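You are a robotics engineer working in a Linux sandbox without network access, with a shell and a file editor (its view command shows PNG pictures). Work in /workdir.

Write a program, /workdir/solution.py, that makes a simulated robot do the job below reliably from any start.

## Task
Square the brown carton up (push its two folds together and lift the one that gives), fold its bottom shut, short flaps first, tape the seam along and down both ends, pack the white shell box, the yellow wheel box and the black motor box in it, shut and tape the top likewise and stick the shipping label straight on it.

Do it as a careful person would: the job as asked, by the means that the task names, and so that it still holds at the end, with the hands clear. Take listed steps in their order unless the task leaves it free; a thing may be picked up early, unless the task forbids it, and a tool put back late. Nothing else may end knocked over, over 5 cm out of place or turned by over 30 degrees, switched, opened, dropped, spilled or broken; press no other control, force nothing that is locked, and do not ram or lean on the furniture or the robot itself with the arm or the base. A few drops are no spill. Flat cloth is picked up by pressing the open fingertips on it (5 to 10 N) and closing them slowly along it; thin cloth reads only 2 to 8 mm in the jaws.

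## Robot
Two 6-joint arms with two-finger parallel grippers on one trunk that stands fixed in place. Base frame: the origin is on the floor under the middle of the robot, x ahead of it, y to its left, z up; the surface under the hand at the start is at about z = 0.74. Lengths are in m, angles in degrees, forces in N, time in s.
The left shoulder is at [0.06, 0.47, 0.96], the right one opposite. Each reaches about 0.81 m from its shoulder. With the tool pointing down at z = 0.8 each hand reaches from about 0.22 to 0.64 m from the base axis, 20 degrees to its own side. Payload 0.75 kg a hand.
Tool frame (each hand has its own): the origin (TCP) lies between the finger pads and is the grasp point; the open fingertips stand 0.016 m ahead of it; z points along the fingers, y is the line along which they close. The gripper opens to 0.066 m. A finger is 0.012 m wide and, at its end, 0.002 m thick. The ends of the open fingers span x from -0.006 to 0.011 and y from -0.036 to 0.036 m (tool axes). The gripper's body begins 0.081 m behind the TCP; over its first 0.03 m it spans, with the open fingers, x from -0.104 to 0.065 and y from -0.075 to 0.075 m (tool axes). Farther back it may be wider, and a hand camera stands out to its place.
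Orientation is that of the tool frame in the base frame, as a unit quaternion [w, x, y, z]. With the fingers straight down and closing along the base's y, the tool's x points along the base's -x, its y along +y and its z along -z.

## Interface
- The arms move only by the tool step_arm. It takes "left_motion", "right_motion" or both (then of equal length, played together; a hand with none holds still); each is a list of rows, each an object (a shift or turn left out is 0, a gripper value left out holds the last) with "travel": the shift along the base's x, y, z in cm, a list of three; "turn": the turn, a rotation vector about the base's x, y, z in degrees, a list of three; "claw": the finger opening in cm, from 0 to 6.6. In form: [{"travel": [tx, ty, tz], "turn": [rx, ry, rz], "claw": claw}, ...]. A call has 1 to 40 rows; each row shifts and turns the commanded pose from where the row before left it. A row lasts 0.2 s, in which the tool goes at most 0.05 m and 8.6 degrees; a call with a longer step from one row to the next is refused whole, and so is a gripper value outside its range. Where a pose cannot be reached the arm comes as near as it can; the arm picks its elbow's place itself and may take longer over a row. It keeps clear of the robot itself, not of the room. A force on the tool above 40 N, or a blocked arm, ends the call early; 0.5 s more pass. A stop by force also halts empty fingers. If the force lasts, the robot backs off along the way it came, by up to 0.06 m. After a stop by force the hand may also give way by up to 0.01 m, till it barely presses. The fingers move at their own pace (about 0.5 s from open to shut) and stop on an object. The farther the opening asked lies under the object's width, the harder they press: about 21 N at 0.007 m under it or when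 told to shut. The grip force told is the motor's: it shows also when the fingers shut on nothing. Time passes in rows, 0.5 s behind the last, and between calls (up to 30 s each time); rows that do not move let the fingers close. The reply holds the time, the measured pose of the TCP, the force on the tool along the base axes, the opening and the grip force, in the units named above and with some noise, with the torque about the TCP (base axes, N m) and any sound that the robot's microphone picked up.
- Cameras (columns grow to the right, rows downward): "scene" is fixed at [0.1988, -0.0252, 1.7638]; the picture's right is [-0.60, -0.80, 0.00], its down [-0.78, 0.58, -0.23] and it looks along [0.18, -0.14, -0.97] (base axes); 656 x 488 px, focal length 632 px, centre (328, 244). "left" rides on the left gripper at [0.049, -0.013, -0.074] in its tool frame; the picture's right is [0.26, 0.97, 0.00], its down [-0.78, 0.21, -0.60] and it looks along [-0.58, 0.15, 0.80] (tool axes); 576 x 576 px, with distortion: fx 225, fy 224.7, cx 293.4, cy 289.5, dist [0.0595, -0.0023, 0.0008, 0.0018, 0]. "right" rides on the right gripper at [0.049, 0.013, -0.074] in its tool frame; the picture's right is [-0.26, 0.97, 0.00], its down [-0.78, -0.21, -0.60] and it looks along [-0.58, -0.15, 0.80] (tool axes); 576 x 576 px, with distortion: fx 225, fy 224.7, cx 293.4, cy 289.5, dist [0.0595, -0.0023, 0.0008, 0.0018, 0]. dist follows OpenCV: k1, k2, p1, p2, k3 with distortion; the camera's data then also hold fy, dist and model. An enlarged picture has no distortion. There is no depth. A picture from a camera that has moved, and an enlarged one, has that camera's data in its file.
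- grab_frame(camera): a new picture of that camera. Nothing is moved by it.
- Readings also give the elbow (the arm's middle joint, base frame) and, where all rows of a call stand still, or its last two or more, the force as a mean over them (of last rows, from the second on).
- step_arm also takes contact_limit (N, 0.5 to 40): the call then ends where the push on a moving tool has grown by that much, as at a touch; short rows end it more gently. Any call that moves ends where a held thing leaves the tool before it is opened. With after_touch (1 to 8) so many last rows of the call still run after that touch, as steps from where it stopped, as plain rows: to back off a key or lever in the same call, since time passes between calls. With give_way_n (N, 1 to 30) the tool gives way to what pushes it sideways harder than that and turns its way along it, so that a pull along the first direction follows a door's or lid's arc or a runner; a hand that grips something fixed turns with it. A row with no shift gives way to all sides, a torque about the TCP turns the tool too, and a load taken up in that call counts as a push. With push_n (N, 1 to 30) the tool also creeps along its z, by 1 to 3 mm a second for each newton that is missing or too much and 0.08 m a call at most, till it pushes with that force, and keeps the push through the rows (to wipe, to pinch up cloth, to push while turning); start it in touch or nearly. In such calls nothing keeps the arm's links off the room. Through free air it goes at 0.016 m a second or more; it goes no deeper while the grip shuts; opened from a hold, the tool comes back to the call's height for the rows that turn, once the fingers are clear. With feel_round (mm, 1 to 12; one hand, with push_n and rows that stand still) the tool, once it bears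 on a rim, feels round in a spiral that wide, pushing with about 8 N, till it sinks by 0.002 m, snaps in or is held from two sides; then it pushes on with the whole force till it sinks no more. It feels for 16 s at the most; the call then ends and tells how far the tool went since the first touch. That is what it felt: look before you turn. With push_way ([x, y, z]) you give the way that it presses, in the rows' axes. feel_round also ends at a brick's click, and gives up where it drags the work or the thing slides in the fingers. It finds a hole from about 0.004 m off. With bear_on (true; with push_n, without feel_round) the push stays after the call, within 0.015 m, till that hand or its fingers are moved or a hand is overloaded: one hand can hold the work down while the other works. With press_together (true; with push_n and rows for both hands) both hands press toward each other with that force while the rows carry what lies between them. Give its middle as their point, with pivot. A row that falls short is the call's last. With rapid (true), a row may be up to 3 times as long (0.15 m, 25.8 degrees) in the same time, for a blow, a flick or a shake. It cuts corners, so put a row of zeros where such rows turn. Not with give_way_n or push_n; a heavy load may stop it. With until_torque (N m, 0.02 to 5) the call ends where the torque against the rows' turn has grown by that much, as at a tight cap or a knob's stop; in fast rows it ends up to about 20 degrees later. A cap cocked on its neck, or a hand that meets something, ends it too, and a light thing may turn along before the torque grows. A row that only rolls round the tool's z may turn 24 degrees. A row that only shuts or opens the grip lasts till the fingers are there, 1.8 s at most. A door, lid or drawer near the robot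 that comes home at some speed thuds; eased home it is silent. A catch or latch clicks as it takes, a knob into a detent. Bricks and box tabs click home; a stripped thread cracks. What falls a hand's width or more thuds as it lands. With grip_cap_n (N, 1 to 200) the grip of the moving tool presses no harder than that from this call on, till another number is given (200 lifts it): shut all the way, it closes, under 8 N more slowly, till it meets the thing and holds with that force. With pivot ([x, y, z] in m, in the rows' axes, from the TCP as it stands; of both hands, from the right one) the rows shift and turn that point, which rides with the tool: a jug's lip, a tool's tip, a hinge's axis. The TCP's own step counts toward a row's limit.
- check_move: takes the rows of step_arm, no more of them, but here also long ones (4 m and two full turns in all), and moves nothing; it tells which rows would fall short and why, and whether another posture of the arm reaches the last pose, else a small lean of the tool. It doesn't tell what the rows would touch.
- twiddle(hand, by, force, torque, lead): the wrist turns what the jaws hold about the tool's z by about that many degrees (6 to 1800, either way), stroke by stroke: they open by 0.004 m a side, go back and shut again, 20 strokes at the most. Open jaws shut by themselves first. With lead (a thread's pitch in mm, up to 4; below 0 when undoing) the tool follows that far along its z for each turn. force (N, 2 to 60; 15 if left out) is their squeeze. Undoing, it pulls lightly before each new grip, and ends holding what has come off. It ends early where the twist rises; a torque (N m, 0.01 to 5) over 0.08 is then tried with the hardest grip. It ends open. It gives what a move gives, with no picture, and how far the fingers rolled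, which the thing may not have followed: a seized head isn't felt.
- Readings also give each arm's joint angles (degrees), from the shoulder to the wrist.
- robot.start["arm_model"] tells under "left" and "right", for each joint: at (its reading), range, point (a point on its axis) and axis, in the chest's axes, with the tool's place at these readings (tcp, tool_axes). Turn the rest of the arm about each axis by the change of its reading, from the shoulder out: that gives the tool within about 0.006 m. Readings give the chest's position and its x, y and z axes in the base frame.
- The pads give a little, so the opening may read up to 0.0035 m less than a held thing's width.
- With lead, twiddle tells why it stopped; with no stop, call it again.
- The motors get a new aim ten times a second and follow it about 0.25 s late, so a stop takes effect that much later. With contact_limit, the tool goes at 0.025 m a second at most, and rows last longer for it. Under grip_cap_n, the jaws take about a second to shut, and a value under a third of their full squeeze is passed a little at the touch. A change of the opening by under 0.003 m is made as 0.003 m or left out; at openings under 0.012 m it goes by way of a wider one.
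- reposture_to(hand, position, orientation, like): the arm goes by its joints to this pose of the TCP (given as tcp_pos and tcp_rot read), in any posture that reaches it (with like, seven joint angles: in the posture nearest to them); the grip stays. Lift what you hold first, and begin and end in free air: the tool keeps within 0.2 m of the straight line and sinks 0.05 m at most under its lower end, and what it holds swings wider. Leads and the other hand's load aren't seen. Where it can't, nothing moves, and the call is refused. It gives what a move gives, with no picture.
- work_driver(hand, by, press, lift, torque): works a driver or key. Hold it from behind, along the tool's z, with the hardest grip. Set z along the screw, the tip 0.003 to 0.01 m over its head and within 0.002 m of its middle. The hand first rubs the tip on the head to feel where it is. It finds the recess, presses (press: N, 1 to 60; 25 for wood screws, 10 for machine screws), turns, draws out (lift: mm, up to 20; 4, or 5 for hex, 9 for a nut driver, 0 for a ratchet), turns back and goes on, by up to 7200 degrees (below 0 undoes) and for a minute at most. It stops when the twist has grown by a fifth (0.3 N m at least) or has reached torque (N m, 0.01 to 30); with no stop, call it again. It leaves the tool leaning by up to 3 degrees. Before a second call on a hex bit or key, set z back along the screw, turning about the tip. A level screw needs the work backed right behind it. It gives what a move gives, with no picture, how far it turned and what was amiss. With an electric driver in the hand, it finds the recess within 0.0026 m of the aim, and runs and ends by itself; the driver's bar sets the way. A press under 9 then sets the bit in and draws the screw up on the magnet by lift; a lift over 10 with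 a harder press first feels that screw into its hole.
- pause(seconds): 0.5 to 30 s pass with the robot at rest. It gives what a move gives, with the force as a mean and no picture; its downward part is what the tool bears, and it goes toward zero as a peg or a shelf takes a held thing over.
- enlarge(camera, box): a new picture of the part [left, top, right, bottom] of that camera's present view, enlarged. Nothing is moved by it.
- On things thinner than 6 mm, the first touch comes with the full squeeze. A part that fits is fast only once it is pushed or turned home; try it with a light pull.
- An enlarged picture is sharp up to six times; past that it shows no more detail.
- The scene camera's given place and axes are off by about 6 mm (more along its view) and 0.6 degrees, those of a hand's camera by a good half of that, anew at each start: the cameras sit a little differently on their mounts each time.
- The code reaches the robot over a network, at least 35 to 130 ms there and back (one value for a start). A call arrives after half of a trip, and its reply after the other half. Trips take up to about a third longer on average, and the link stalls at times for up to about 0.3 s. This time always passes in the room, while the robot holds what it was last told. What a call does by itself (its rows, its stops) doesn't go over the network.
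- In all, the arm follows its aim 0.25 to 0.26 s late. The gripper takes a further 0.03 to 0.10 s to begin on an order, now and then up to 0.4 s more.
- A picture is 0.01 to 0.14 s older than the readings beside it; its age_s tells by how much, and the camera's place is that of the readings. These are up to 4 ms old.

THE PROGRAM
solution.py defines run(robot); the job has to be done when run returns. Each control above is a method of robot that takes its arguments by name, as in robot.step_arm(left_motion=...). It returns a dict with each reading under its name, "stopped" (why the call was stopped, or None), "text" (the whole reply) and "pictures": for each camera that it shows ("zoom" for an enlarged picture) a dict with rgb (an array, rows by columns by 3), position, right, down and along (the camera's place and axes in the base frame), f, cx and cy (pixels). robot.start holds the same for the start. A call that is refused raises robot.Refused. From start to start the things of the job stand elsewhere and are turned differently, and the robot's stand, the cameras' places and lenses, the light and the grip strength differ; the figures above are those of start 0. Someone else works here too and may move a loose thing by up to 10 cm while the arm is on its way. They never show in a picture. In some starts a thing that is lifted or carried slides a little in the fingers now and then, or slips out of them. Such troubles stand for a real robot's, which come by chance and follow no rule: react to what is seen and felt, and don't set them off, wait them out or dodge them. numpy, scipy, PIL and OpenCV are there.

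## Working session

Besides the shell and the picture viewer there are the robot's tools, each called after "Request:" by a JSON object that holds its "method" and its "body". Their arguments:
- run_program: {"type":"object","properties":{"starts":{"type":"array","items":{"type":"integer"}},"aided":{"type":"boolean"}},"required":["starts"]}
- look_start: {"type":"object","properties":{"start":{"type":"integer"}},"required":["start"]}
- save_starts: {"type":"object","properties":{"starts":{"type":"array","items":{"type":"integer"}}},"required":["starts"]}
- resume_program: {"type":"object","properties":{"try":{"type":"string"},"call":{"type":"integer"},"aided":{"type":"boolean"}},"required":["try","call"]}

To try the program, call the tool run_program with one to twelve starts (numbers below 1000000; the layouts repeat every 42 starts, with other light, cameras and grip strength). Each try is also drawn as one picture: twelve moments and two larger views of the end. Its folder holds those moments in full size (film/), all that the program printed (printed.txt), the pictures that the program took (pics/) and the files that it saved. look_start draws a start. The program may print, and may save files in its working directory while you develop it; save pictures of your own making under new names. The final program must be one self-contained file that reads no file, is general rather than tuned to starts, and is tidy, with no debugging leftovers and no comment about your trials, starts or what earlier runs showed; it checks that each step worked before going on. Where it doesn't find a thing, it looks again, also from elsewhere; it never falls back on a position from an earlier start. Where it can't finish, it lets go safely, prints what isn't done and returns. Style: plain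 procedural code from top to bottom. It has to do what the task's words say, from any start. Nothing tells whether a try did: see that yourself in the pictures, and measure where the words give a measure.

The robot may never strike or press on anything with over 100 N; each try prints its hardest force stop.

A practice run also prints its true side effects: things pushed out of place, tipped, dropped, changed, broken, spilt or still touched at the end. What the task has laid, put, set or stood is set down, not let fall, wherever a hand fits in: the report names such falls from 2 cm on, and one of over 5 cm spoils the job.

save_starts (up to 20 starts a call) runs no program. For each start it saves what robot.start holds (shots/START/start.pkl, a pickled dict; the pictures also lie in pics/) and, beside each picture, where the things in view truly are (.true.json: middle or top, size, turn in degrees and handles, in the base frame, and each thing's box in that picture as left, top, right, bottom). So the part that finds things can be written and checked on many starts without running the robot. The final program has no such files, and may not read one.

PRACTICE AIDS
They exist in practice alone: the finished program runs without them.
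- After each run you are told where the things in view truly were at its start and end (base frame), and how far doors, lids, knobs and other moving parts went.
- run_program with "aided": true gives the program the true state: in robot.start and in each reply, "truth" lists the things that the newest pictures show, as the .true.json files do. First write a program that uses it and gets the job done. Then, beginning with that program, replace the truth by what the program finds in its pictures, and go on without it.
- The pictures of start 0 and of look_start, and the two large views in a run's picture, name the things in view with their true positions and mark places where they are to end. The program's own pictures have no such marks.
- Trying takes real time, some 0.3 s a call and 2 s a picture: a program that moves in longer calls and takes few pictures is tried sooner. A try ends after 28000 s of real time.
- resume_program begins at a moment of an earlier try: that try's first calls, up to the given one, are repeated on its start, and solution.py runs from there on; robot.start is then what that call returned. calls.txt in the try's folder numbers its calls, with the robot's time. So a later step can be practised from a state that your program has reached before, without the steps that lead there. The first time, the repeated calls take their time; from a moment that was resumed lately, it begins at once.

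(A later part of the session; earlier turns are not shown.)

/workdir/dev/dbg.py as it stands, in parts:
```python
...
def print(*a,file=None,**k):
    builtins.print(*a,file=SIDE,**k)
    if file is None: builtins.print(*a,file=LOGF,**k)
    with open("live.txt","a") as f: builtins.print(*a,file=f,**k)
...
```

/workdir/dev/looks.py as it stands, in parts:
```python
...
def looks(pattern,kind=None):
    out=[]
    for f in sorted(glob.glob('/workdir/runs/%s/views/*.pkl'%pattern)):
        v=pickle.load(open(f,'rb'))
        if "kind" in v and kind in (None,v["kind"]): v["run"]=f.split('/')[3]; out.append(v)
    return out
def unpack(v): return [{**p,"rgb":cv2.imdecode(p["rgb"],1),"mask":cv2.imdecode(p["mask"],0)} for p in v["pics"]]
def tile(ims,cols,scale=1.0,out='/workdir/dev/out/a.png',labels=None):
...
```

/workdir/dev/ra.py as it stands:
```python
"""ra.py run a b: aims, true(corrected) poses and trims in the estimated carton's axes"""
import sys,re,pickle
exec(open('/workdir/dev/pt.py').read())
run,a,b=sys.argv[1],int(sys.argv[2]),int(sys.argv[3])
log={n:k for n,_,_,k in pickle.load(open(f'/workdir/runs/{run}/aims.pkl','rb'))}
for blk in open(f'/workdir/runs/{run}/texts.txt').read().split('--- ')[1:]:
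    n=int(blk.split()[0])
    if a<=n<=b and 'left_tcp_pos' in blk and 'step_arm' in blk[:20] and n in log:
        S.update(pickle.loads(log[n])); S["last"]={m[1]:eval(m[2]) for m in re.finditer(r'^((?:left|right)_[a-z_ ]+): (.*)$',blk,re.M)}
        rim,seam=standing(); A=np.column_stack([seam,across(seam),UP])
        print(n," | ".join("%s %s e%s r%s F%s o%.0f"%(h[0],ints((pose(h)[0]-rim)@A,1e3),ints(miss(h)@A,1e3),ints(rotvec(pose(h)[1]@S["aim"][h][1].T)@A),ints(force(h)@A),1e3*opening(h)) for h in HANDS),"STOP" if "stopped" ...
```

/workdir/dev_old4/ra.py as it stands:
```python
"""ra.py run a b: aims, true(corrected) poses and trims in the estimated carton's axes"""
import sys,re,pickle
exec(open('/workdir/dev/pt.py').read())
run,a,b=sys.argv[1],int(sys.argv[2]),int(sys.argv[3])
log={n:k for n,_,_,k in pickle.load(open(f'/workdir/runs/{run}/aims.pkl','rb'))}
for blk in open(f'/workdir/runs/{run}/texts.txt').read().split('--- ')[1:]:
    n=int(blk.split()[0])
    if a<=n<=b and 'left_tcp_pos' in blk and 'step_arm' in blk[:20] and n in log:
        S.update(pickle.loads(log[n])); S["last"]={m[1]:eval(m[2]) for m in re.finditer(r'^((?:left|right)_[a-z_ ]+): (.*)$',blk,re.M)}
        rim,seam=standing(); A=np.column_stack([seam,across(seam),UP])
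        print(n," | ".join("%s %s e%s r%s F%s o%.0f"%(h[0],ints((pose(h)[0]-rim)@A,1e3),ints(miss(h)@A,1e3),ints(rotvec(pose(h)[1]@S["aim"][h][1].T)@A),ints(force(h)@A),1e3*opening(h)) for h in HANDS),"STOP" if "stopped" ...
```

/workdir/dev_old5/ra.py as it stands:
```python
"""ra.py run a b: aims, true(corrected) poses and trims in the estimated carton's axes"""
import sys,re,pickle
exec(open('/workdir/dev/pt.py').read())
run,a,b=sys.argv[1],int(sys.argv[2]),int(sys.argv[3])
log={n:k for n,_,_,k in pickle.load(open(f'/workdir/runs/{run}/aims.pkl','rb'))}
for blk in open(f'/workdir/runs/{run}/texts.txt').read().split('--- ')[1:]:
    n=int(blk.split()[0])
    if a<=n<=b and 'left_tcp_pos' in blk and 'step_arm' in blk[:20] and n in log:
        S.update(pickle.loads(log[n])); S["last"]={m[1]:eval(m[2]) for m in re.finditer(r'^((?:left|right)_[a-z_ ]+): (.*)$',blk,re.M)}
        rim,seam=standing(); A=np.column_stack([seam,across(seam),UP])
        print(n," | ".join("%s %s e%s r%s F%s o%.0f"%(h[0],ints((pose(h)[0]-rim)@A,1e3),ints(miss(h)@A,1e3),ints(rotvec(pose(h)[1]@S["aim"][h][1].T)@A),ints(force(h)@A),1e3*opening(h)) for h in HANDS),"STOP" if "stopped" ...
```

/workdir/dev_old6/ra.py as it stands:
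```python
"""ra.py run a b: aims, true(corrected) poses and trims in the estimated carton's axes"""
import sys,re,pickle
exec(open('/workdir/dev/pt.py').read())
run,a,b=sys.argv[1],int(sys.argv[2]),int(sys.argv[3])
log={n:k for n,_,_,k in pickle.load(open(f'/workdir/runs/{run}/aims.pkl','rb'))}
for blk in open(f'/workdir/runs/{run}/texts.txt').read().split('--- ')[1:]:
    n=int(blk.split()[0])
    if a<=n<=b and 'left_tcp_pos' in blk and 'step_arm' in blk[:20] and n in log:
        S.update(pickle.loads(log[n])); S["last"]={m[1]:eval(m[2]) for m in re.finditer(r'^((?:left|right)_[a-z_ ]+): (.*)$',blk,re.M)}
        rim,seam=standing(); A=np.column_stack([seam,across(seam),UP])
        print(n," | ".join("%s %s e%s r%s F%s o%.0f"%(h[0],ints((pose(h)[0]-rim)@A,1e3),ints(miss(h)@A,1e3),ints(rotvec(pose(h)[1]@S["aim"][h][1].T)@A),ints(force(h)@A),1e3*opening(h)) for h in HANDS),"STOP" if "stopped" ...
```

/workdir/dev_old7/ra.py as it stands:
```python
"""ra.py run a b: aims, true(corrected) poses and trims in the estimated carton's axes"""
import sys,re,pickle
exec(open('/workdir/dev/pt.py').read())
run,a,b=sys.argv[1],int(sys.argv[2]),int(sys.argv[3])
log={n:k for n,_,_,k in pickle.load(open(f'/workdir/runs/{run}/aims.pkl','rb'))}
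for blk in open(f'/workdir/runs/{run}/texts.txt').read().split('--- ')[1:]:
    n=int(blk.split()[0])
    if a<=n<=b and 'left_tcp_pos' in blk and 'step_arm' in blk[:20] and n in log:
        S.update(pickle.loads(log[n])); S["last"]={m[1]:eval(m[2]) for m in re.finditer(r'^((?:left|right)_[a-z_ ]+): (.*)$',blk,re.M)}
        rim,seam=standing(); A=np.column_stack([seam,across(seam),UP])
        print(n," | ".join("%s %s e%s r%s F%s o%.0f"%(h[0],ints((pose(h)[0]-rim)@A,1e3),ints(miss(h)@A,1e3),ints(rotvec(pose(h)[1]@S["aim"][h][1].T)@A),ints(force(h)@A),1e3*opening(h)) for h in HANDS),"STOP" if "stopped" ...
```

```bash
cd /workdir; cat dev/boxes.py dev/pack.py dev/look.py dev/shapes.py; cat dev/pt.py dev/looks.py; ls runs/132_start28 runs/132_start28/views | head -60
```

```text
BOX_SIZES = {"white": np.array([0.16, 0.05, 0.068]), "yellow": np.array([0.112, 0.032, 0.03]),
             "black": np.array([0.058, 0.042, 0.036])}
PARKING = {"white": (-0.083, 0.0), "yellow": (0.006, 0.045), "black": (0.006, -0.065)}  # on the platform, where both arms reach
GENTLE = 7  # the white box is crushed by a full grip


def holds(box):
    """Ways to take a box by its sides, the plainest first: what each costs, and the tool's place and axes in the box's axes."""
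    length, _, height = box["size"]
    depth, off_centre = (0.022, 0.015) if height > 0.05 else (0.013, length / 2 - 0.018)
    found = []
    for tilt, lean, along, roll in itertools.product((0, 8, -8, 16, -16, 24, -24, 35, -35, 46, -46), (0, 10, -10, 18, -18),
                                                     (0, off_centre, -off_centre), (0, 180)):
        R = rot([1, 0, 0], lean) @ slant(0, tilt, roll)
        found.append((abs(tilt) / 100 + abs(lean) / 30 + 0.3 * (along != 0), [along, 0, height / 2 - depth] - R @ TIP, R))
    return sorted(found, key=lambda hold: hold[0])


def held_at(box, hold):
    return box["centre"] + box["axes"] @ hold[1], box["axes"] @ hold[2]


def jaws_for(box, spare):
    return min(box["size"][1] + spare, 0.066)


def plan_move(name, goals, hands=HANDS, obstacles=()):
    """The hand and hold that suit best for taking a box to one of these goals, where a finger may nudge a neighbour aside."""
    box, around = S["things"][name], others(name) + list(obstacles)
    best, most = None, -9.0

    def worth(hand, where, hold, spare, gaps):
        p, R = held_at(where, hold)
        easy = min(ease(hand, p, R), ease(hand, p + 0.07 * UP, R))
        return easy if easy < 0 else min(easy, np.interp(room((p, R, jaws_for(box, spare)), around), gaps, (0, 1)))

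    for hold, hand in itertools.product(holds(box), hands):
        if most >= 1 - hold[0]:
            break
        first = worth(hand, box, hold, 0.024, (0, 0.01))
        for goal in goals if first > max(0, most + hold[0]) else []:
            both_ends = min(first, worth(hand, goal, hold, 0.009, (-0.012, 0.006)))
            if both_ends > max(0, most + hold[0]):
                best, most = (hand, hold, goal), both_ends - hold[0]
    return best


def take_box(name, goals, **options):
    """Grips and lifts a box; tells the hand, the hold and the goal, or None."""
    for _ in range(4):
        plan = plan_move(name, goals, **options)
        if plan is None:
            return None
        hand, hold, goal = plan
        box = S["things"][name]
        p, R = held_at(box, hold)
        rest(*[other for other in HANDS if other != hand])
        travel({hand: (p + 0.07 * UP, R, jaws_for(box, 0.024))})
        if not find(name, [sight(hand)]):
            return None
        seen = S["things"][name]
        if np.linalg.norm(seen["centre"] - box["centre"]) > 0.015 or seen["axes"][:, 0] @ box["axes"][:, 0] < cos(9):
            continue
        p, R = held_at(seen, hold)
        if not follow({hand: [(p + 0.045 * UP, R), (p, R)]}, contact_limit=20) and abs(miss(hand)[2]) < 0.007:
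            settle(hand)
            if abs(grip(hand, 0.0, grip_cap_n=GENTLE) - box["size"][1]) < 0.005:
                shift(hand, 0.03 * UP, speed=0.08)
                return plan
        grip(hand, 0.066)
        shift(hand, 0.08 * UP)
    return None


def put_box(hand, hold, goal, height):
    """Carries the box in the hand to its goal and sets it down; tells whether it was still there."""
    p, R = held_at(goal, hold)
    width, upward = goal["size"][1], goal["axes"][:, 2]
    travel({hand: (p + 0.09 * upward, R)}, height)
    there = opening(hand) > width - 0.008
    if there:
        go(hand, p - 0.002 * UP, speed=0.07)
    grip(hand, jaws_for(goal, 0.009), grip_cap_n=200)
    go(hand, p + 0.06 * upward, speed=0.1)
    return there


FLOOR = TABLE + 0.008  # of the upright carton
BERTHS = {"white": (0.0, -0.0375, 0, -14), "yellow": (-0.045, 0.041, 0, 14), "black": (0.056, 0.025, 90, -19)}  # along, aside, turn, lean


def astride(rim, seam, finger, *stages):
    """Both hands astride the long flaps, with the tip of the outer (1) or inner (-1) finger so far out and up from the crease."""
    ways = {}
    for hand, out, R in (("left", across(seam), slant(bearing(seam), 32)), ("right", -across(seam), slant(bearing(-seam), 30, 180))):
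        ways[hand] = [fingertip(rim - 0.025 * seam + (WIDTH + aside) * out + up * UP, R, finger * out, width) for aside, up, width in stages]
    return ways


def spread_flaps(rim, seam, by):
    """Bends both long flaps outward at once, by that many degrees; they spring back halfway."""
    def arc(*angles):
        return astride(rim, seam, -1, *[(0.06 * sin(angle), 0.06 * cos(angle), 0.044) for angle in angles])

    travel({hand: lifted(way[0], 0.035 * UP) for hand, way in arc(-12).items()}, rim[2] + 0.13)
    follow(arc(-12, *np.linspace(0, by, 6)), speed=0.08)
    follow({hand: way + [lifted(way[-1], 0.06 * UP)] for hand, way in arc(0.7 * by, 0.45 * by, 0.3 * by).items()})


def raise_flaps(rim, seam):
    """Brings the long flaps nearly upright again."""
    def ways(*stages):
        return astride(rim, seam, 1, *stages)

    travel({hand: way[0] for hand, way in ways((0.076, 0.09, 0.066)).items()}, rim[2] + 0.13)
    follow(ways((0.076, 0.033, 0.066), (0.05, 0.043, 0.06), (0.028, 0.054, 0.048), (0.005, 0.06, 0.036)), speed=0.08)
    lead(ways(*[(-0.0105, 0.06, 0.03)] * 3), speed=0.08)
    untrim(*HANDS)
    follow(ways((0.014, 0.062, 0.03), (0.014, 0.12, 0.03)))


def boards(rim, seam, spread):
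    """The walls and top flaps of the open carton, thickened outward."""
    parts = []
    for out, half, length, angle in ((seam, LENGTH, 0.15, -3), (-seam, LENGTH, 0.15, -3),
                                     (across(seam), WIDTH, 0.22, spread), (-across(seam), WIDTH, 0.22, spread)):
        wall = np.column_stack([across(out), -out, UP])
        flap = rot(across(out), angle) @ wall
        parts += [solid(rim + half * out + axes @ [0, -0.03, up], axes, (length, 0.0635, height))
                  for axes, up, height in ((wall, -0.05, 0.1), (flap, 0.038, 0.076))]
    return parts


def berths(name, rim, seam):
    """How a box is to land in the carton, either way round; it leans a little, which keeps the hand off the wall."""
    along, aside, turn, lean = BERTHS[name]
    size = BOX_SIZES[name]
    centre = level(rim + along * seam + aside * across(seam), FLOOR + (size[2] * cos(lean) + size[1] * abs(sin(lean))) / 2)
    return [solid(centre, rot(UP, bearing(seam) + turn) @ rot([1, 0, 0], lean) @ rot(UP, half), size) for half in (0, 180)]


CAMERA = np.array([0.049, 0.0, -0.074])  # in the tool's axes


def viewpoint(hand, target, side, distance, slope):
    """A pose from which the hand's camera sees a point clear of the fingers, from about that bearing."""
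    def pose_from(turn, flatter):
        R = slant(side + turn + 180, slope + flatter - 12)
        return target + distance * (sin(slope + flatter) * heading(side + turn) + cos(slope + flatter) * UP) - R @ CAMERA, R, 0.066

    def worth(choice):
        return min(0.6, ease(hand, *pose_from(*choice)[:2])) - abs(choice[0]) / 200 - choice[1] / 80

    return pose_from(*max(itertools.product(range(-180, 180, 10), (0, 8, 16, 24)), key=worth))


def sight(camera):
    """A new picture, with a mask of what the robot doesn't hide in it."""
    pic = picture(camera)
    return {**pic, "mask": free_of(pic, robot_outlines(camera))}


def robot_outlines(camera):
    outlines = [] if camera == "scene" else finger_outlines(camera)
    for hand in set(HANDS) - {camera}:
        p, R = pose(hand)
        outlines += [p + (1.1 * body - 0.1 * body.mean(0)) @ R.T for body in hand_bodies(opening(hand))]
        knots = [p - HAND_LENGTH * R[:, 2], np.array(S["last"][hand + "_elbow"]), SHOULDER[hand]]
        cube = block(*[(-0.045, 0.045)] * 3)
        outlines += [np.vstack([one + cube, two + cube]) for one, two in zip(knots, knots[1:])]
    return outlines


def look(target, distance, slope=42, height=1.05, **sides):
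    """Pictures of a point, taken by these hands from these bearings."""
    travel({hand: viewpoint(hand, target, side, distance, slope) for hand, side in sides.items()}, height)
    return [sight(hand) for hand in sides]


BOARD = 0.0035
# how far the two short flaps and the two long flaps are folded in
OPEN, CREASED, CAUGHT, SHUT = np.array([[0.0, 0, 0, 0], [57, 57, 0, 0], [85, 85, 35, 35], [90, 90, 90, 90]])
LABEL = np.array([0.09, 0.06, 0.0002])
CIRCLE = np.array([heading(angle) for angle in range(0, 361, 10)])


def carton_from(x, lying, far):
    """A carton's state from its place, its bearing, the angle between its walls and the angles of the flaps at one end."""
    return {"middle": np.array(x[:3]) + lying * 0.075 * sin(x[4]) * UP, "axes": rot(UP, x[3]) @ rot([1, 0, 0], 90 * lying),
            "shear": x[4], "flaps": np.array(x[5:9]), "lying": lying, "far": far}


def carton_numbers(carton):
    """The numbers of a carton that rests on the table."""
    height = BOARD if carton["lying"] else 0.0515 + 0.075 * cos(carton["far"][0])
    return np.r_[carton["middle"][:2], TABLE + height, bearing(carton["axes"][:, 0]), carton["shear"], carton["flaps"]]


def carton_boards(carton):
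    ways = np.array([[1.0, 0, 0], heading(carton["shear"])])
    parts = []
    for k, (side, way, width, half, gap) in enumerate(2 * [(0.11 * ways[0], ways[1], 0.15, 0.047, 0.008)]
                                                      + 2 * [(0.075 * ways[1], -ways[0], 0.22, 0.0512, 0.0055)]):
        out = (-1) ** k * np.array([way[1], -way[0], 0])
        middle = (-1) ** k * side + BOARD / 2 * out
        parts.append((middle, [way, out, UP], (width, BOARD, 2 * half)))
        for end, angle in ((UP, carton["flaps"][k]), (-UP, carton["far"][k])):
            onward, face = cos(angle) * end - sin(angle) * out, cos(angle) * out + sin(angle) * end
            parts.append((middle + half * end + 0.038 * onward, [way, face, onward], (width - gap, BOARD, 0.076)))
    return [solid(carton["middle"] + carton["axes"] @ centre, carton["axes"] @ np.transpose(axes), size) for centre, axes, size in parts]


def carton_shape(carton):
    """The carton's shape from its numbers; those left out stay as they are."""
    numbers, behind = carton_numbers(carton), [corners(thing) for thing in others()]
    return lambda x: wired(carton_boards(carton_from(np.r_[x, numbers[len(x):]], carton["lying"], carton["far"])), behind)


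def strung(*lines):
    """The edges from each point of these lines to the next."""
    return np.vstack([np.stack([line[:-1], line[1:]], 1) for line in lines])


def gun_shape(handle, axes):
    """The gun's handle, and the rings on its roll."""
    edges, bodies = wired([solid(handle + 0.005 * axes[:, 0], axes, (0.1275, 0.0216, 0.026))])
    rings = [[0.1295, 0.0265, height] + radius * arc for radius, height, arc in (
        (0.0546, 0.024, CIRCLE), (0.038, 0.024, CIRCLE), (0.0367, 0.024, CIRCLE), (0.014, 0.0285, CIRCLE[::2]),
        (0.0546, -0.024, CIRCLE[17:21]))]
    return np.vstack([edges, handle + strung(*rings) @ axes.T]), bodies


def overturned_shape(x):
    """The gun on its other side: the handle, the side plate and what that leaves in sight of the roll."""
    handle, axes = np.array(x[:3]), rot(UP, x[3]) @ rot([0, 1, 0], -4)
    edges, bodies = wired([solid(handle, axes, (0.117, 0.0216, 0.026))])
    plate = [(0.057, 0.015), (0.055, -0.042), (0.161, -0.045), (0.243, 0.024), (0.236, 0.035), (0.193, 0.025), (0.057, 0.015)]
    rings = [[0.1295, -0.0265, 0.024] + radius * CIRCLE[21:34] for radius in (0.0546, 0.038)]
    return np.vstack([edges, handle + strung([level(corner, 0.0254) for corner in plate], *rings) @ axes.T]), bodies


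def solids_of(name, x):
    """The room that a thing takes up, by parts. The feeder's place is that of its label, the gun's that of its handle."""
    origin, axes = np.array(x[:3]), rot(UP, x[3])
    parts = {"feeder": {"feeder": ((0, 0, 0), LABEL), "housing": ((0.0425, 0, -0.0385), (0.108, 0.118, 0.073))},
             "gun": {"gun": ((0, 0, 0), (0.14, 0.024, 0.03)), "roll": ((0.1295, 0.0265, 0), (0.1, 0.1, 0.058))}}
    return {part: solid(origin + axes @ offset, axes, size)
            for part, (offset, size) in parts.get(name, {name: ((0, 0, 0), BOX_SIZES.get(name, LABEL))}).items()}


def shape_of(name):
    """A thing's shape from its place and bearing."""
    if name == "overturned gun":
        return overturned_shape
    if "gun" in name:
        return lambda x: gun_shape(np.array(x[:3]), rot(UP, x[3]))
    behind = [corners(board) for board in carton_boards(S["carton"])] if "carton" in S and name != "label" else []
    return lambda x: wired(solids_of(name, x).values(), behind)


def numbers_of(thing):
    return np.r_[thing["centre"], bearing(thing["axes"][:, 0])]
import sys,time,pickle; sys.path.insert(0,'/workdir/dev')
exec("".join(open('/workdir/dev/%s.py'%p).read() for p in "core kin plan close cal look fit boxes flat shapes find tape flip pack label".split()))
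from looks import *
np.set_printoptions(precision=3,suppress=True,linewidth=200)
def draw(pic,shape,x,up=2,colour=(0,255,0)):
    im=cv2.resize(pic["rgb"],None,fx=up,fy=up,interpolation=cv2.INTER_CUBIC)
    px=traced(shape,np.array(x,float),np.ones(len(x))*1e-3,pic)[0]+0.5
    for u,v in px: cv2.circle(im,(int(round((u*up-0.5)*16)),int(round((v*up-0.5)*16))),12,colour,-1,cv2.LINE_AA,4)
    return im
def numbers(c): return np.r_[c["middle"]-c["axes"][2,1]*0.075*sin(c["shear"])*UP,bearing(c["axes"][:,0]),c["shear"],np.nan_to_num(c["flaps"])]

def ints(v,k=1): return "["+" ".join("-" if np.isnan(a) else "%d"%round(a*k) for a in v)+"]"
import pickle,glob,cv2,numpy as np
def looks(pattern,kind=None):
    out=[]
    for f in sorted(glob.glob('/workdir/runs/%s/views/*.pkl'%pattern)):
        v=pickle.load(open(f,'rb'))
        if "kind" in v and kind in (None,v["kind"]): v["run"]=f.split('/')[3]; out.append(v)
    return out
def unpack(v): return [{**p,"rgb":cv2.imdecode(p["rgb"],1),"mask":cv2.imdecode(p["mask"],0)} for p in v["pics"]]
def tile(ims,cols,scale=1.0,out='/workdir/dev/out/a.png',labels=None):
    h=max(i.shape[0] for i in ims); w=max(i.shape[1] for i in ims); rows=-(-len(ims)//cols)
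    S=np.zeros((rows*h,cols*w,3),np.uint8)
    for k,i in enumerate(ims):
        i=np.ascontiguousarray(i[...,::-1])
        if labels: cv2.putText(i,labels[k],(3,16),0,0.6,(0,0,0),3); cv2.putText(i,labels[k],(3,16),0,0.6,(0,255,255),1)
        S[k//cols*h:k//cols*h+i.shape[0],k%cols*w:k%cols*w+i.shape[1]]=i
    cv2.imwrite(out,cv2.resize(S,None,fx=scale,fy=scale,interpolation=cv2.INTER_AREA))
runs/132_start28:
aims.pkl
calls.txt
film
film.png
live.txt
log.txt
pics
printed.txt
side.txt
solution.py
texts.txt
views

runs/132_start28/views:
001.pkl
002.pkl
003.pkl
004.pkl
005.pkl
006.pkl
007.pkl
008.pkl
009.pkl
010.pkl
011.pkl
012.pkl
013.pkl
014.pkl
015.pkl
016.pkl
017.pkl
018.pkl
019.pkl
020.pkl
021.pkl
022.pkl
023.pkl
024.pkl
025.pkl
026.pkl
027.pkl
028.pkl
029.pkl
030.pkl
031.pkl
032.pkl
033.pkl
034.pkl
035.pkl
036.pkl
037.pkl
038.pkl
039.pkl
040.pkl
041.pkl
042.pkl
043.pkl
044.pkl
045.pkl
```

```bash
cd /workdir; cat dev/fit.py; cat > /tmp/v1.py <<'E'
exec(open('/workdir/dev/pt.py').read())
for run in ("132_start28","132_start27"):
    L=looks(run)
    print(run,[(k,v["kind"],v.get("name"),len(v["pics"])) for k,v in enumerate(L) if v["kind"]=="thing"])
print(L[-1].keys())
L8=[v for v in looks("132_start28","thing")]; L7=[v for v in looks("132_start27","thing")]
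ims=[unpack(L8[-1])[0]["rgb"],unpack(L8[-3])[0]["rgb"],unpack(L7[-1])[0]["rgb"],unpack(L7[-2])[0]["rgb"],unpack(L7[0])[0]["rgb"],unpack(L7[1])[0]["rgb"]]
tile(ims,3,0.9)
E
python3 /tmp/v1.py
```

```text
TURNS = 12  # directions in which edges are told apart
CUBE_EDGES = np.array([(i, i | bit) for i in range(8) for bit in (1, 2, 4) if not i & bit])
PLAIN = 51  # of 255: what a place without an edge scores on the whole
DICE = np.random.default_rng(0)


def corners(thing):
    return thing["centre"] + block(*[(-half, half) for half in thing["size"] / 2]) @ thing["axes"].T


def wired(solids, behind=()):
    """A shape: the edges of these solids, and the bodies that may hide them."""
    bodies = np.array([corners(thing) for thing in solids])
    return bodies[:, CUBE_EDGES].reshape(-1, 2, 3), np.array([*bodies, *behind])


def hidden(eye, points, bodies):
    sides = bodies[:, [1, 2, 4]] - bodies[:, :1]
    inverse, margin = np.linalg.inv(sides), 0.0004 / np.linalg.norm(sides, axis=2)
    start = np.einsum("ni,nij->nj", eye - bodies[:, 0], inverse)
    way = np.float32(inverse.transpose(2, 0, 1)) @ np.float32(points - eye).T + 1e-9
    one, two = [np.float32(face - start).T[..., None] / way for face in (margin, 1 - margin)]
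    enter, leave = np.minimum(one, two).max(0), np.maximum(one, two).min(0)
    return ((enter < np.minimum(leave, 1)) & (leave > 0)).any(0)


def edge_map(pic, blur):
    """How much each pixel looks like a straight edge: one map for each direction, one below the other."""
    if "edges" not in pic:
        light = np.log(pic["rgb"].astype(np.float32) + 15) @ np.complex64([0.3 + 0.8j, 0.5 + 0.4j, 0.2 - 1.2j])
        waves = fft.fft2(np.pad(light, 12, "edge"))
        v, u = np.meshgrid(*[np.float32(2 * np.pi * fft.fftfreq(n)) for n in waves.shape], indexing="ij", sparse=True)
        slopes = []
        for angle in np.arange(TURNS) * 180 / TURNS:
            along, aside = u * cos(angle) + v * sin(angle), v * cos(angle) - u * sin(angle)
            kernel = aside * np.exp(-0.5 * np.minimum((3.2 * along) ** 2 + (0.85 * aside) ** 2, 30))
            slopes.append(np.abs(fft.ifft2(waves * kernel))[12:-12, 12:-12])
        around = np.sqrt(cv2.GaussianBlur(sum(slope ** 2 for slope in slopes) / TURNS, (0, 0), 2.5) + 0.004 ** 2)
        free = cv2.erode(pic["mask"], np.ones((5, 5), np.uint8)) > 0
        pic["edges"] = np.vstack([np.uint8(np.where(free, np.minimum(85 * slope / around, 255), PLAIN)) for slope in slopes])
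    return cv2.GaussianBlur(pic["edges"], (0, 0), blur) if blur else pic["edges"]


def traced(shape, x, spread, pic):
    """Pixels along the shape's visible edges, how they move with its numbers, and where their direction's map begins."""
    edges, bodies = shape(x)
    lengths = np.linalg.norm(np.diff(project(pic, edges), axis=1)[:, 0], axis=1)
    counts = np.where(np.linalg.norm(edges[:, 1] - edges[:, 0], axis=1) > 0.00355, np.minimum(lengths / 5 + 1, 60), 0).astype(int)
    which = np.repeat(np.arange(len(edges)), counts)
    share = ((np.arange(len(which)) - (np.cumsum(counts) - counts)[which] + 0.5) / counts[which])[:, None]

    def points(edges, onward=0.0):
        return edges[which, 0] + (share + onward) * (edges[which, 1] - edges[which, 0])

    pixels, (height, width) = project(pic, points(edges)), pic["mask"].shape
    seen = ((pixels > 2) & (pixels < [width - 2, height - 2])).all(1)
    seen[seen] = pic["mask"][tuple(pixels[seen, ::-1].astype(int).T)] > 0
    seen[seen] = ~hidden(pic["position"], points(edges)[seen], bodies)
    which, share, pixels = which[seen], share[seen], pixels[seen]
    slopes = np.zeros((len(spread), *pixels.shape))
    for k, step in enumerate(np.diag(spread)):
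        slopes[k] = (project(pic, points(shape(x + 0.1 * step)[0])) - pixels) / 0.1
    du, dv = (project(pic, points(edges, 0.01)) - pixels).T
    return pixels - 0.5, slopes, np.round(np.arctan2(dv, du) / np.pi * TURNS) % TURNS * height


def agreement(trace, edges, steps):
    """For each step in the shape's numbers: how much of an edge there is at the traced pixels in all."""
    pixels, slopes, first_row = trace
    if not len(pixels):
        return np.zeros(len(steps))
    u, v = [np.float32(pixels[:, k]) + np.float32(steps) @ np.float32(slopes[..., k]) for k in (0, 1)]
    v = np.float32(first_row) + np.clip(v, 0, len(edges) // TURNS - 1)
    found = cv2.remap(edges, u, v, cv2.INTER_LINEAR, borderValue=PLAIN)
    return (found.sum(1, dtype=float) - PLAIN * len(pixels)) / 255


def fit(shape, guess, spread, pics):
    """The numbers, near the guess, with which a shape's edges match the pictures best; and how well they do, up to 1."""
    guess, spread = np.array(guess, float), np.array(spread, float)
    x = guess
    for scale, blur in ((1, 2.5), (0.4, 1.2), (0.15, 0)):
        traces, maps = [traced(shape, x, spread, pic) for pic in pics], [edge_map(pic, blur) for pic in pics]
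        count = sum(len(trace[0]) for trace in traces) + 20

        def worth(steps):
            found = sum(agreement(trace, edges, steps) for trace, edges in zip(traces, maps))
            return found / count - 0.002 * np.sum((steps + (x - guess) / spread) ** 2, axis=1)

        steps = DICE.normal(size=(1500 if scale == 1 else 200, len(x))) * scale
        steps[0] = 0
        for shrink in 0.6 ** np.arange(1, 9):
            best = steps[np.argsort(-worth(steps))[:20]]
            mixed = DICE.choice(best[:8], 200) + 0.6 * (DICE.choice(best, 200) - DICE.choice(best, 200))
            jumps = DICE.normal(size=mixed.shape) * scale * np.where(DICE.random(mixed.shape) < 0.7 / len(x), 1, 0.2 * shrink)
            steps = np.vstack([best, mixed + jumps])
        quality, x = worth(best[:1])[0], x + best[0] * spread
    return x, quality


def plan_view(pics, centre, span):
    """The pictures laid over each other, as seen from far above; what lies at the centre's height is sharp."""
    size = np.round(np.array(span) / 0.001).astype(int)
    plan = {"position": centre + 100 * UP, "right": heading(0), "down": heading(-90), "along": -UP, "f": 100 / 0.002,
            "cx": size[0] / 2, "cy": size[1] / 2}
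    points = on_level(plan, np.stack(np.meshgrid(*map(np.arange, size)), -1) + 0.5, centre[2])
    total, weights = 0, 0.001
    for pic in pics:
        pixels, offset = np.float32(project(pic, points) - 0.5), pic["position"] - points
        free = cv2.erode(cv2.remap(pic["mask"], pixels, None, cv2.INTER_NEAREST), np.ones((9, 9), np.uint8))
        weight = cv2.blur(free, (9, 9)) * np.sqrt(pic["f"]) * np.maximum(offset[..., 2], 0) ** 2 / np.linalg.norm(offset, axis=-1) ** 3
        total, weights = total + weight[..., None] * cv2.remap(pic["rgb"], pixels, None, cv2.INTER_LINEAR), weights + weight
    return {**plan, "rgb": total / weights[..., None], "mask": np.uint8(weights > 500)}


def candidates(shape, centre, span, yaws, pics):
    """The likeliest places and bearings of a shape within this span of the centre."""
    points = shape([*centre, 0])[0].reshape(-1, 3)
    margin = np.linalg.norm((points - centre)[:, :2], axis=1).max()
    plan = plan_view(pics, level(centre, points[:, 2].max() - 0.002), np.add(span, margin))
    steps = np.array(list(itertools.product(*[np.arange(-half, half, 0.004) for half in span])))
    edges, scores = edge_map(plan, 1.2), []
    for yaw in yaws:
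        pixels, slopes, rows = traced(lambda xy: shape([*xy, centre[2], yaw]), centre[:2], [1, 1], plan)
        lengthwise = rows == round(-yaw / 180 * TURNS) % TURNS * len(plan["mask"])
        means = [np.concatenate([agreement((pixels[part], slopes[:, part], rows[part]), edges, some)
                                 for some in np.array_split(steps, 12)]) / (part.sum() + 1) for part in (lengthwise, ~lengthwise)]
        scores.append(np.minimum(*means) + 0.25 * sum(means))
    scores = np.array(scores)
    best, found = scores.max(0), []
    for _ in range(5):
        k = best.argmax()
        found.append([*(centre[:2] + steps[k]), centre[2], yaws[scores[:, k].argmax()]])
        best[np.linalg.norm(steps - steps[k], axis=1) < 0.015] = -1
    return found
132_start28 [(1, 'thing', 'white', 1), (2, 'thing', 'white', 1), (3, 'thing', 'yellow', 1), (4, 'thing', 'yellow', 1), (5, 'thing', 'black', 1), (6, 'thing', 'black', 1), (7, 'thing', 'black', 1), (8, 'thing', 'black', 1), (9, 'thing', 'black', 1), (10, 'thing', 'black', 1), (19, 'thing', 'gun', 1), (37, 'thing', 'gun', 1), (43, 'thing', 'white', 1), (44, 'thing', 'white', 1), (46, 'thing', 'yellow', 1), (47, 'thing', 'yellow', 1), (49, 'thing', 'black', 1), (50, 'thing', 'black', 1)]
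132_start27 [(1, 'thing', 'white', 1), (2, 'thing', 'white', 1), (3, 'thing', 'white', 1), (4, 'thing', 'white', 1), (5, 'thing', 'white', 1), (6, 'thing', 'white', 1), (7, 'thing', 'yellow', 1), (8, 'thing', 'yellow', 1), (9, 'thing', 'black', 1), (10, 'thing', 'black', 1), (22, 'thing', 'gun', 1), (24, 'thing', 'gun', 1), (25, 'thing', 'gun', 1), (26, 'thing', 'gun', 1), (50, 'thing', 'gun', 1), (56, 'thing', 'gun', 1), (74, 'thing', 'gun', 1), (80, 'thing', 'white', 1), (81, 'thing', 'white', 1), (83, 'thing', 'yellow', 1), (84, 'thing', 'yellow', 1), (86, 'thing', 'black', 1), (87, 'thing', 'black', 1), (102, 'thing', 'gun', 1), (120, 'thing', 'gun', 1), (123, 'thing', 'feeder', 1), (124, 'thing', 'feeder', 1), (125, 'thing', 'feeder', 1), (126, 'thing', 'feeder', 1), (127, 'thing', 'feeder', 1), (128, 'thing', 'feeder', 1), (129, 'thing', 'feeder', 1), (130, 'thing', 'feeder', 1)]
dict_keys(['kind', 'call', 'step', 'pics', 'guess', 'true', 'truth', 'things', 'carton', 'poses', 'name', 'run'])
```

View /workdir/dev/out/a.png

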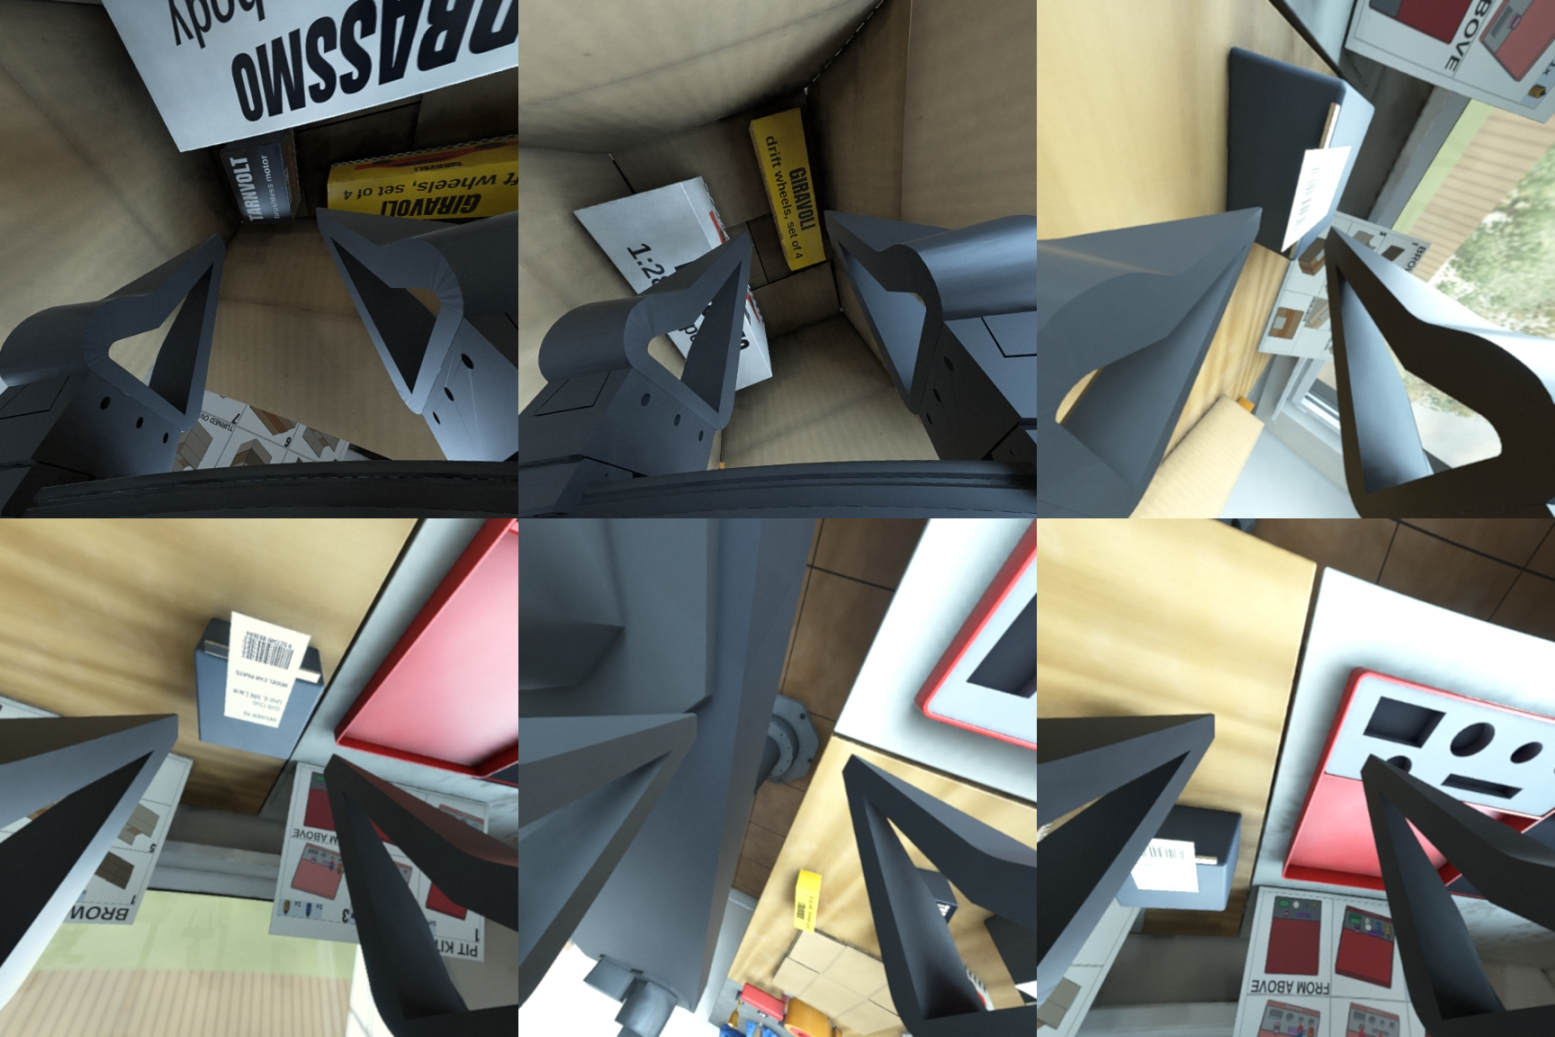

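```bash
cd /workdir; for s in 22 29 30; do echo "== $s"; awk '/MARK stand call/,/MARK shut/' runs/132_start$s/log.txt | head -12 | cut -c1-150; done; echo; python3 dev/ra.py 132_start22 136 160 | cut -c1-170; echo; grep -n "catch_short_flaps True" runs/132_start0/log.txt runs/132_start20/log.txt runs/132_start16/log.txt
```

```text
== 22
## MARK stand call 123 t=252.7
## MARK crease_short_flaps True call 130 t=264.2
   std [376 -154 865] -45.9 th88 [57 58 0 -7] q[39 31] err [-1 2 -1] -0.1 -0 [0 0 -1 -1]
## MARK catch_short_flaps True call 148 t=285.6
   NOT FOUND [376 -154 865] -45.9 th88 [57 58 0 -7] q[24 20 13 11] err [-2 10 -15] -4.6 -3 [-30 -52 -65 -34] TILT 8
   NOT FOUND [376 -154 865] -45.9 th88 [57 58 0 -7] q[19 14 10 9] err [-2 10 -15] -4.7 -3 [-30 -52 -65 -34] TILT 8
## MARK shut False call 158 t=316.7
== 29
## MARK stand call 129 t=265.7
## MARK crease_short_flaps True call 135 t=276.7
   std [379 -155 866] -45.9 th89 [59 56 1 -8] q[36 27] err [-1 -2 0] -0.4 0 [0 1 1 -1]
## MARK catch_short_flaps True call 154 t=298.8
   NOT FOUND [379 -155 866] -45.9 th89 [59 56 1 -8] q[23 18 15 12] err [-7 6 -13] -6.3 -2 [-28 -54 -61 -35] TILT 7
   NOT FOUND [379 -155 866] -45.9 th89 [59 56 1 -8] q[18 14 11 7] err [-6 6 -14] -6.4 -2 [-28 -54 -61 -35] TILT 7
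## MARK shut False call 166 t=330.1
== 30
## MARK stand call 150 t=292.8
## MARK crease_short_flaps True call 157 t=304.6
   std [375 -148 869] -45.4 th90 [56 57 2 -9] q[40 31] err [3 4 2] 0.3 0 [0 0 1 -2]
## MARK catch_short_flaps True call 176 t=327.4
   NOT FOUND [375 -148 869] -45.4 th90 [56 57 2 -9] q[25 20 24 20] err [-2 11 -10] -5.3 -2 [-31 -52 -61 -36] TILT 7
   NOT FOUND [375 -148 869] -45.4 th90 [56 57 2 -9] q[19 16 19 9] err [-1 11 -10] -5.5 -2 [-31 -52 -62 -36] TILT 7
## MARK shut False call 188 t=357.0

136 l [-130 77 117] e[-1 0 1] r[0 0 0] F[8 -3 2] o66 | r [130 -77 117] e[1 0 1] r[0 0 0] F[-4 -6 -1] o66 
137 l [-88 59 42] e[-3 0 9] r[0 0 0] F[-7 2 0] o66 | r [86 -59 34] e[1 1 1] r[1 0 0] F[2 0 4] o66 
138 l [-89 58 37] e[-1 -1 12] r[-1 -1 0] F[3 0 4] o66 | r [86 -58 28] e[-2 1 2] r[1 0 0] F[-5 -6 5] o66 
139 l [-91 57 31] e[1 -2 8] r[-1 -1 0] F[2 -1 7] o66 | r [90 -56 25] e[-1 2 3] r[1 -1 0] F[-5 -6 5] o66 
140 l [-89 54 28] e[0 0 3] r[-1 -2 0] F[-9 5 7] o66 | r [91 -52 26] e[2 2 0] r[2 0 0] F[-1 -7 6] o66 
141 l [-87 51 28] e[0 0 0] r[-2 -1 1] F[-10 5 6] o66 | r [89 -49 28] e[2 2 0] r[2 0 1] F[-1 -8 4] o66 
142 l [-83 51 29] e[0 5 -2] r[-2 -1 2] F[-11 6 6] o66 | r [87 -47 30] e[3 0 0] r[2 0 1] F[2 -7 6] o66 
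143 l [-80 51 31] e[1 9 -2] r[-2 -1 3] F[-10 8 5] o66 | r [84 -43 33] e[3 -1 0] r[2 -1 1] F[1 -12 5] o66 
144 l [-78 45 32] e[1 9 0] r[-2 -1 3] F[-11 9 7] o66 | r [83 -38 34] e[3 -1 1] r[2 -1 1] F[1 -12 7] o66 
145 l [-77 38 32] e[2 7 1] r[-1 -1 2] F[-13 11 6] o66 | r [82 -31 33] e[4 0 1] r[1 -1 0] F[4 -12 7] o66 
146 l [-76 34 32] e[2 7 2] r[0 -1 2] F[-8 11 7] o66 | r [82 -28 33] e[4 0 3] r[2 -1 0] F[3 -14 11] o66 
147 l [-77 29 31] e[4 3 6] r[0 -2 1] F[3 7 12] o57 | r [82 -26 30] e[1 1 5] r[1 -1 0] F[5 -11 16] o58 
148 l [-79 29 29] e[4 2 7] r[0 -2 1] F[4 7 14] o52 | r [84 -26 27] e[1 1 5] r[1 -1 -1] F[8 -6 22] o52 
149 l [-79 26 26] e[4 0 4] r[-1 -3 0] F[-1 1 16] o53 | r [80 -36 35] e[0 -2 -7] r[-2 0 -1] F[4 7 -4] o66 
150 l [-78 21 24] e[4 -5 2] r[0 -3 -1] F[5 -2 12] o53 | r [106 -34 126] e[0 0 -2] r[0 0 0] F[0 0 -3] o66 
151 l [-79 21 23] e[3 -6 1] r[0 -3 -2] F[3 -1 13] o53 | r [86 -84 183] e[-1 0 -1] r[0 0 0] F[3 6 2] o66 
153 l [-79 21 23] e[3 -6 1] r[1 -3 -2] F[2 -1 14] o52 | r [-20 -120 183] e[-1 0 0] r[0 0 0] F[-2 5 3] o66 
155 l [-80 20 23] e[3 -6 1] r[1 -3 -2] F[2 0 14] o52 | r [117 -30 185] e[-1 -1 2] r[0 0 0] F[-3 -7 -4] o66 
156 l [-80 20 23] e[3 -6 1] r[1 -3 -2] F[3 -1 11] o52 | r [117 -29 183] e[0 0 0] r[0 0 0] F[-3 -6 -2] o66 
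158 l [-129 68 83] e[0 -1 -4] r[0 0 0] F[8 -2 -2] o66 | r [118 -28 183] e[1 2 -1] r[0 0 0] F[-1 -3 0] o66 
159 l [-131 66 162] e[-1 -4 -5] r[0 0 0] F[0 0 -4] o66 | r [113 -36 260] e[-2 -1 2] r[0 0 0] F[-5 -9 -7] o66 
160 l [-106 101 169] e[-2 -1 5] r[0 -1 0] F[-9 0 -4] o66 | r [87 -84 183] e[0 1 0] r[0 0 0] F[4 6 3] o66 

runs/132_start0/log.txt:27:## MARK catch_short_flaps True call 177 t=328.6
runs/132_start0/log.txt:67:## MARK catch_short_flaps True call 471 t=801.5
runs/132_start20/log.txt:33:## MARK catch_short_flaps True call 214 t=425.5
runs/132_start20/log.txt:76:## MARK catch_short_flaps True call 541 t=954.9
runs/132_start16/log.txt:27:## MARK catch_short_flaps True call 168 t=332.4
runs/132_start16/log.txt:67:## MARK catch_short_flaps True call 451 t=795.0
```

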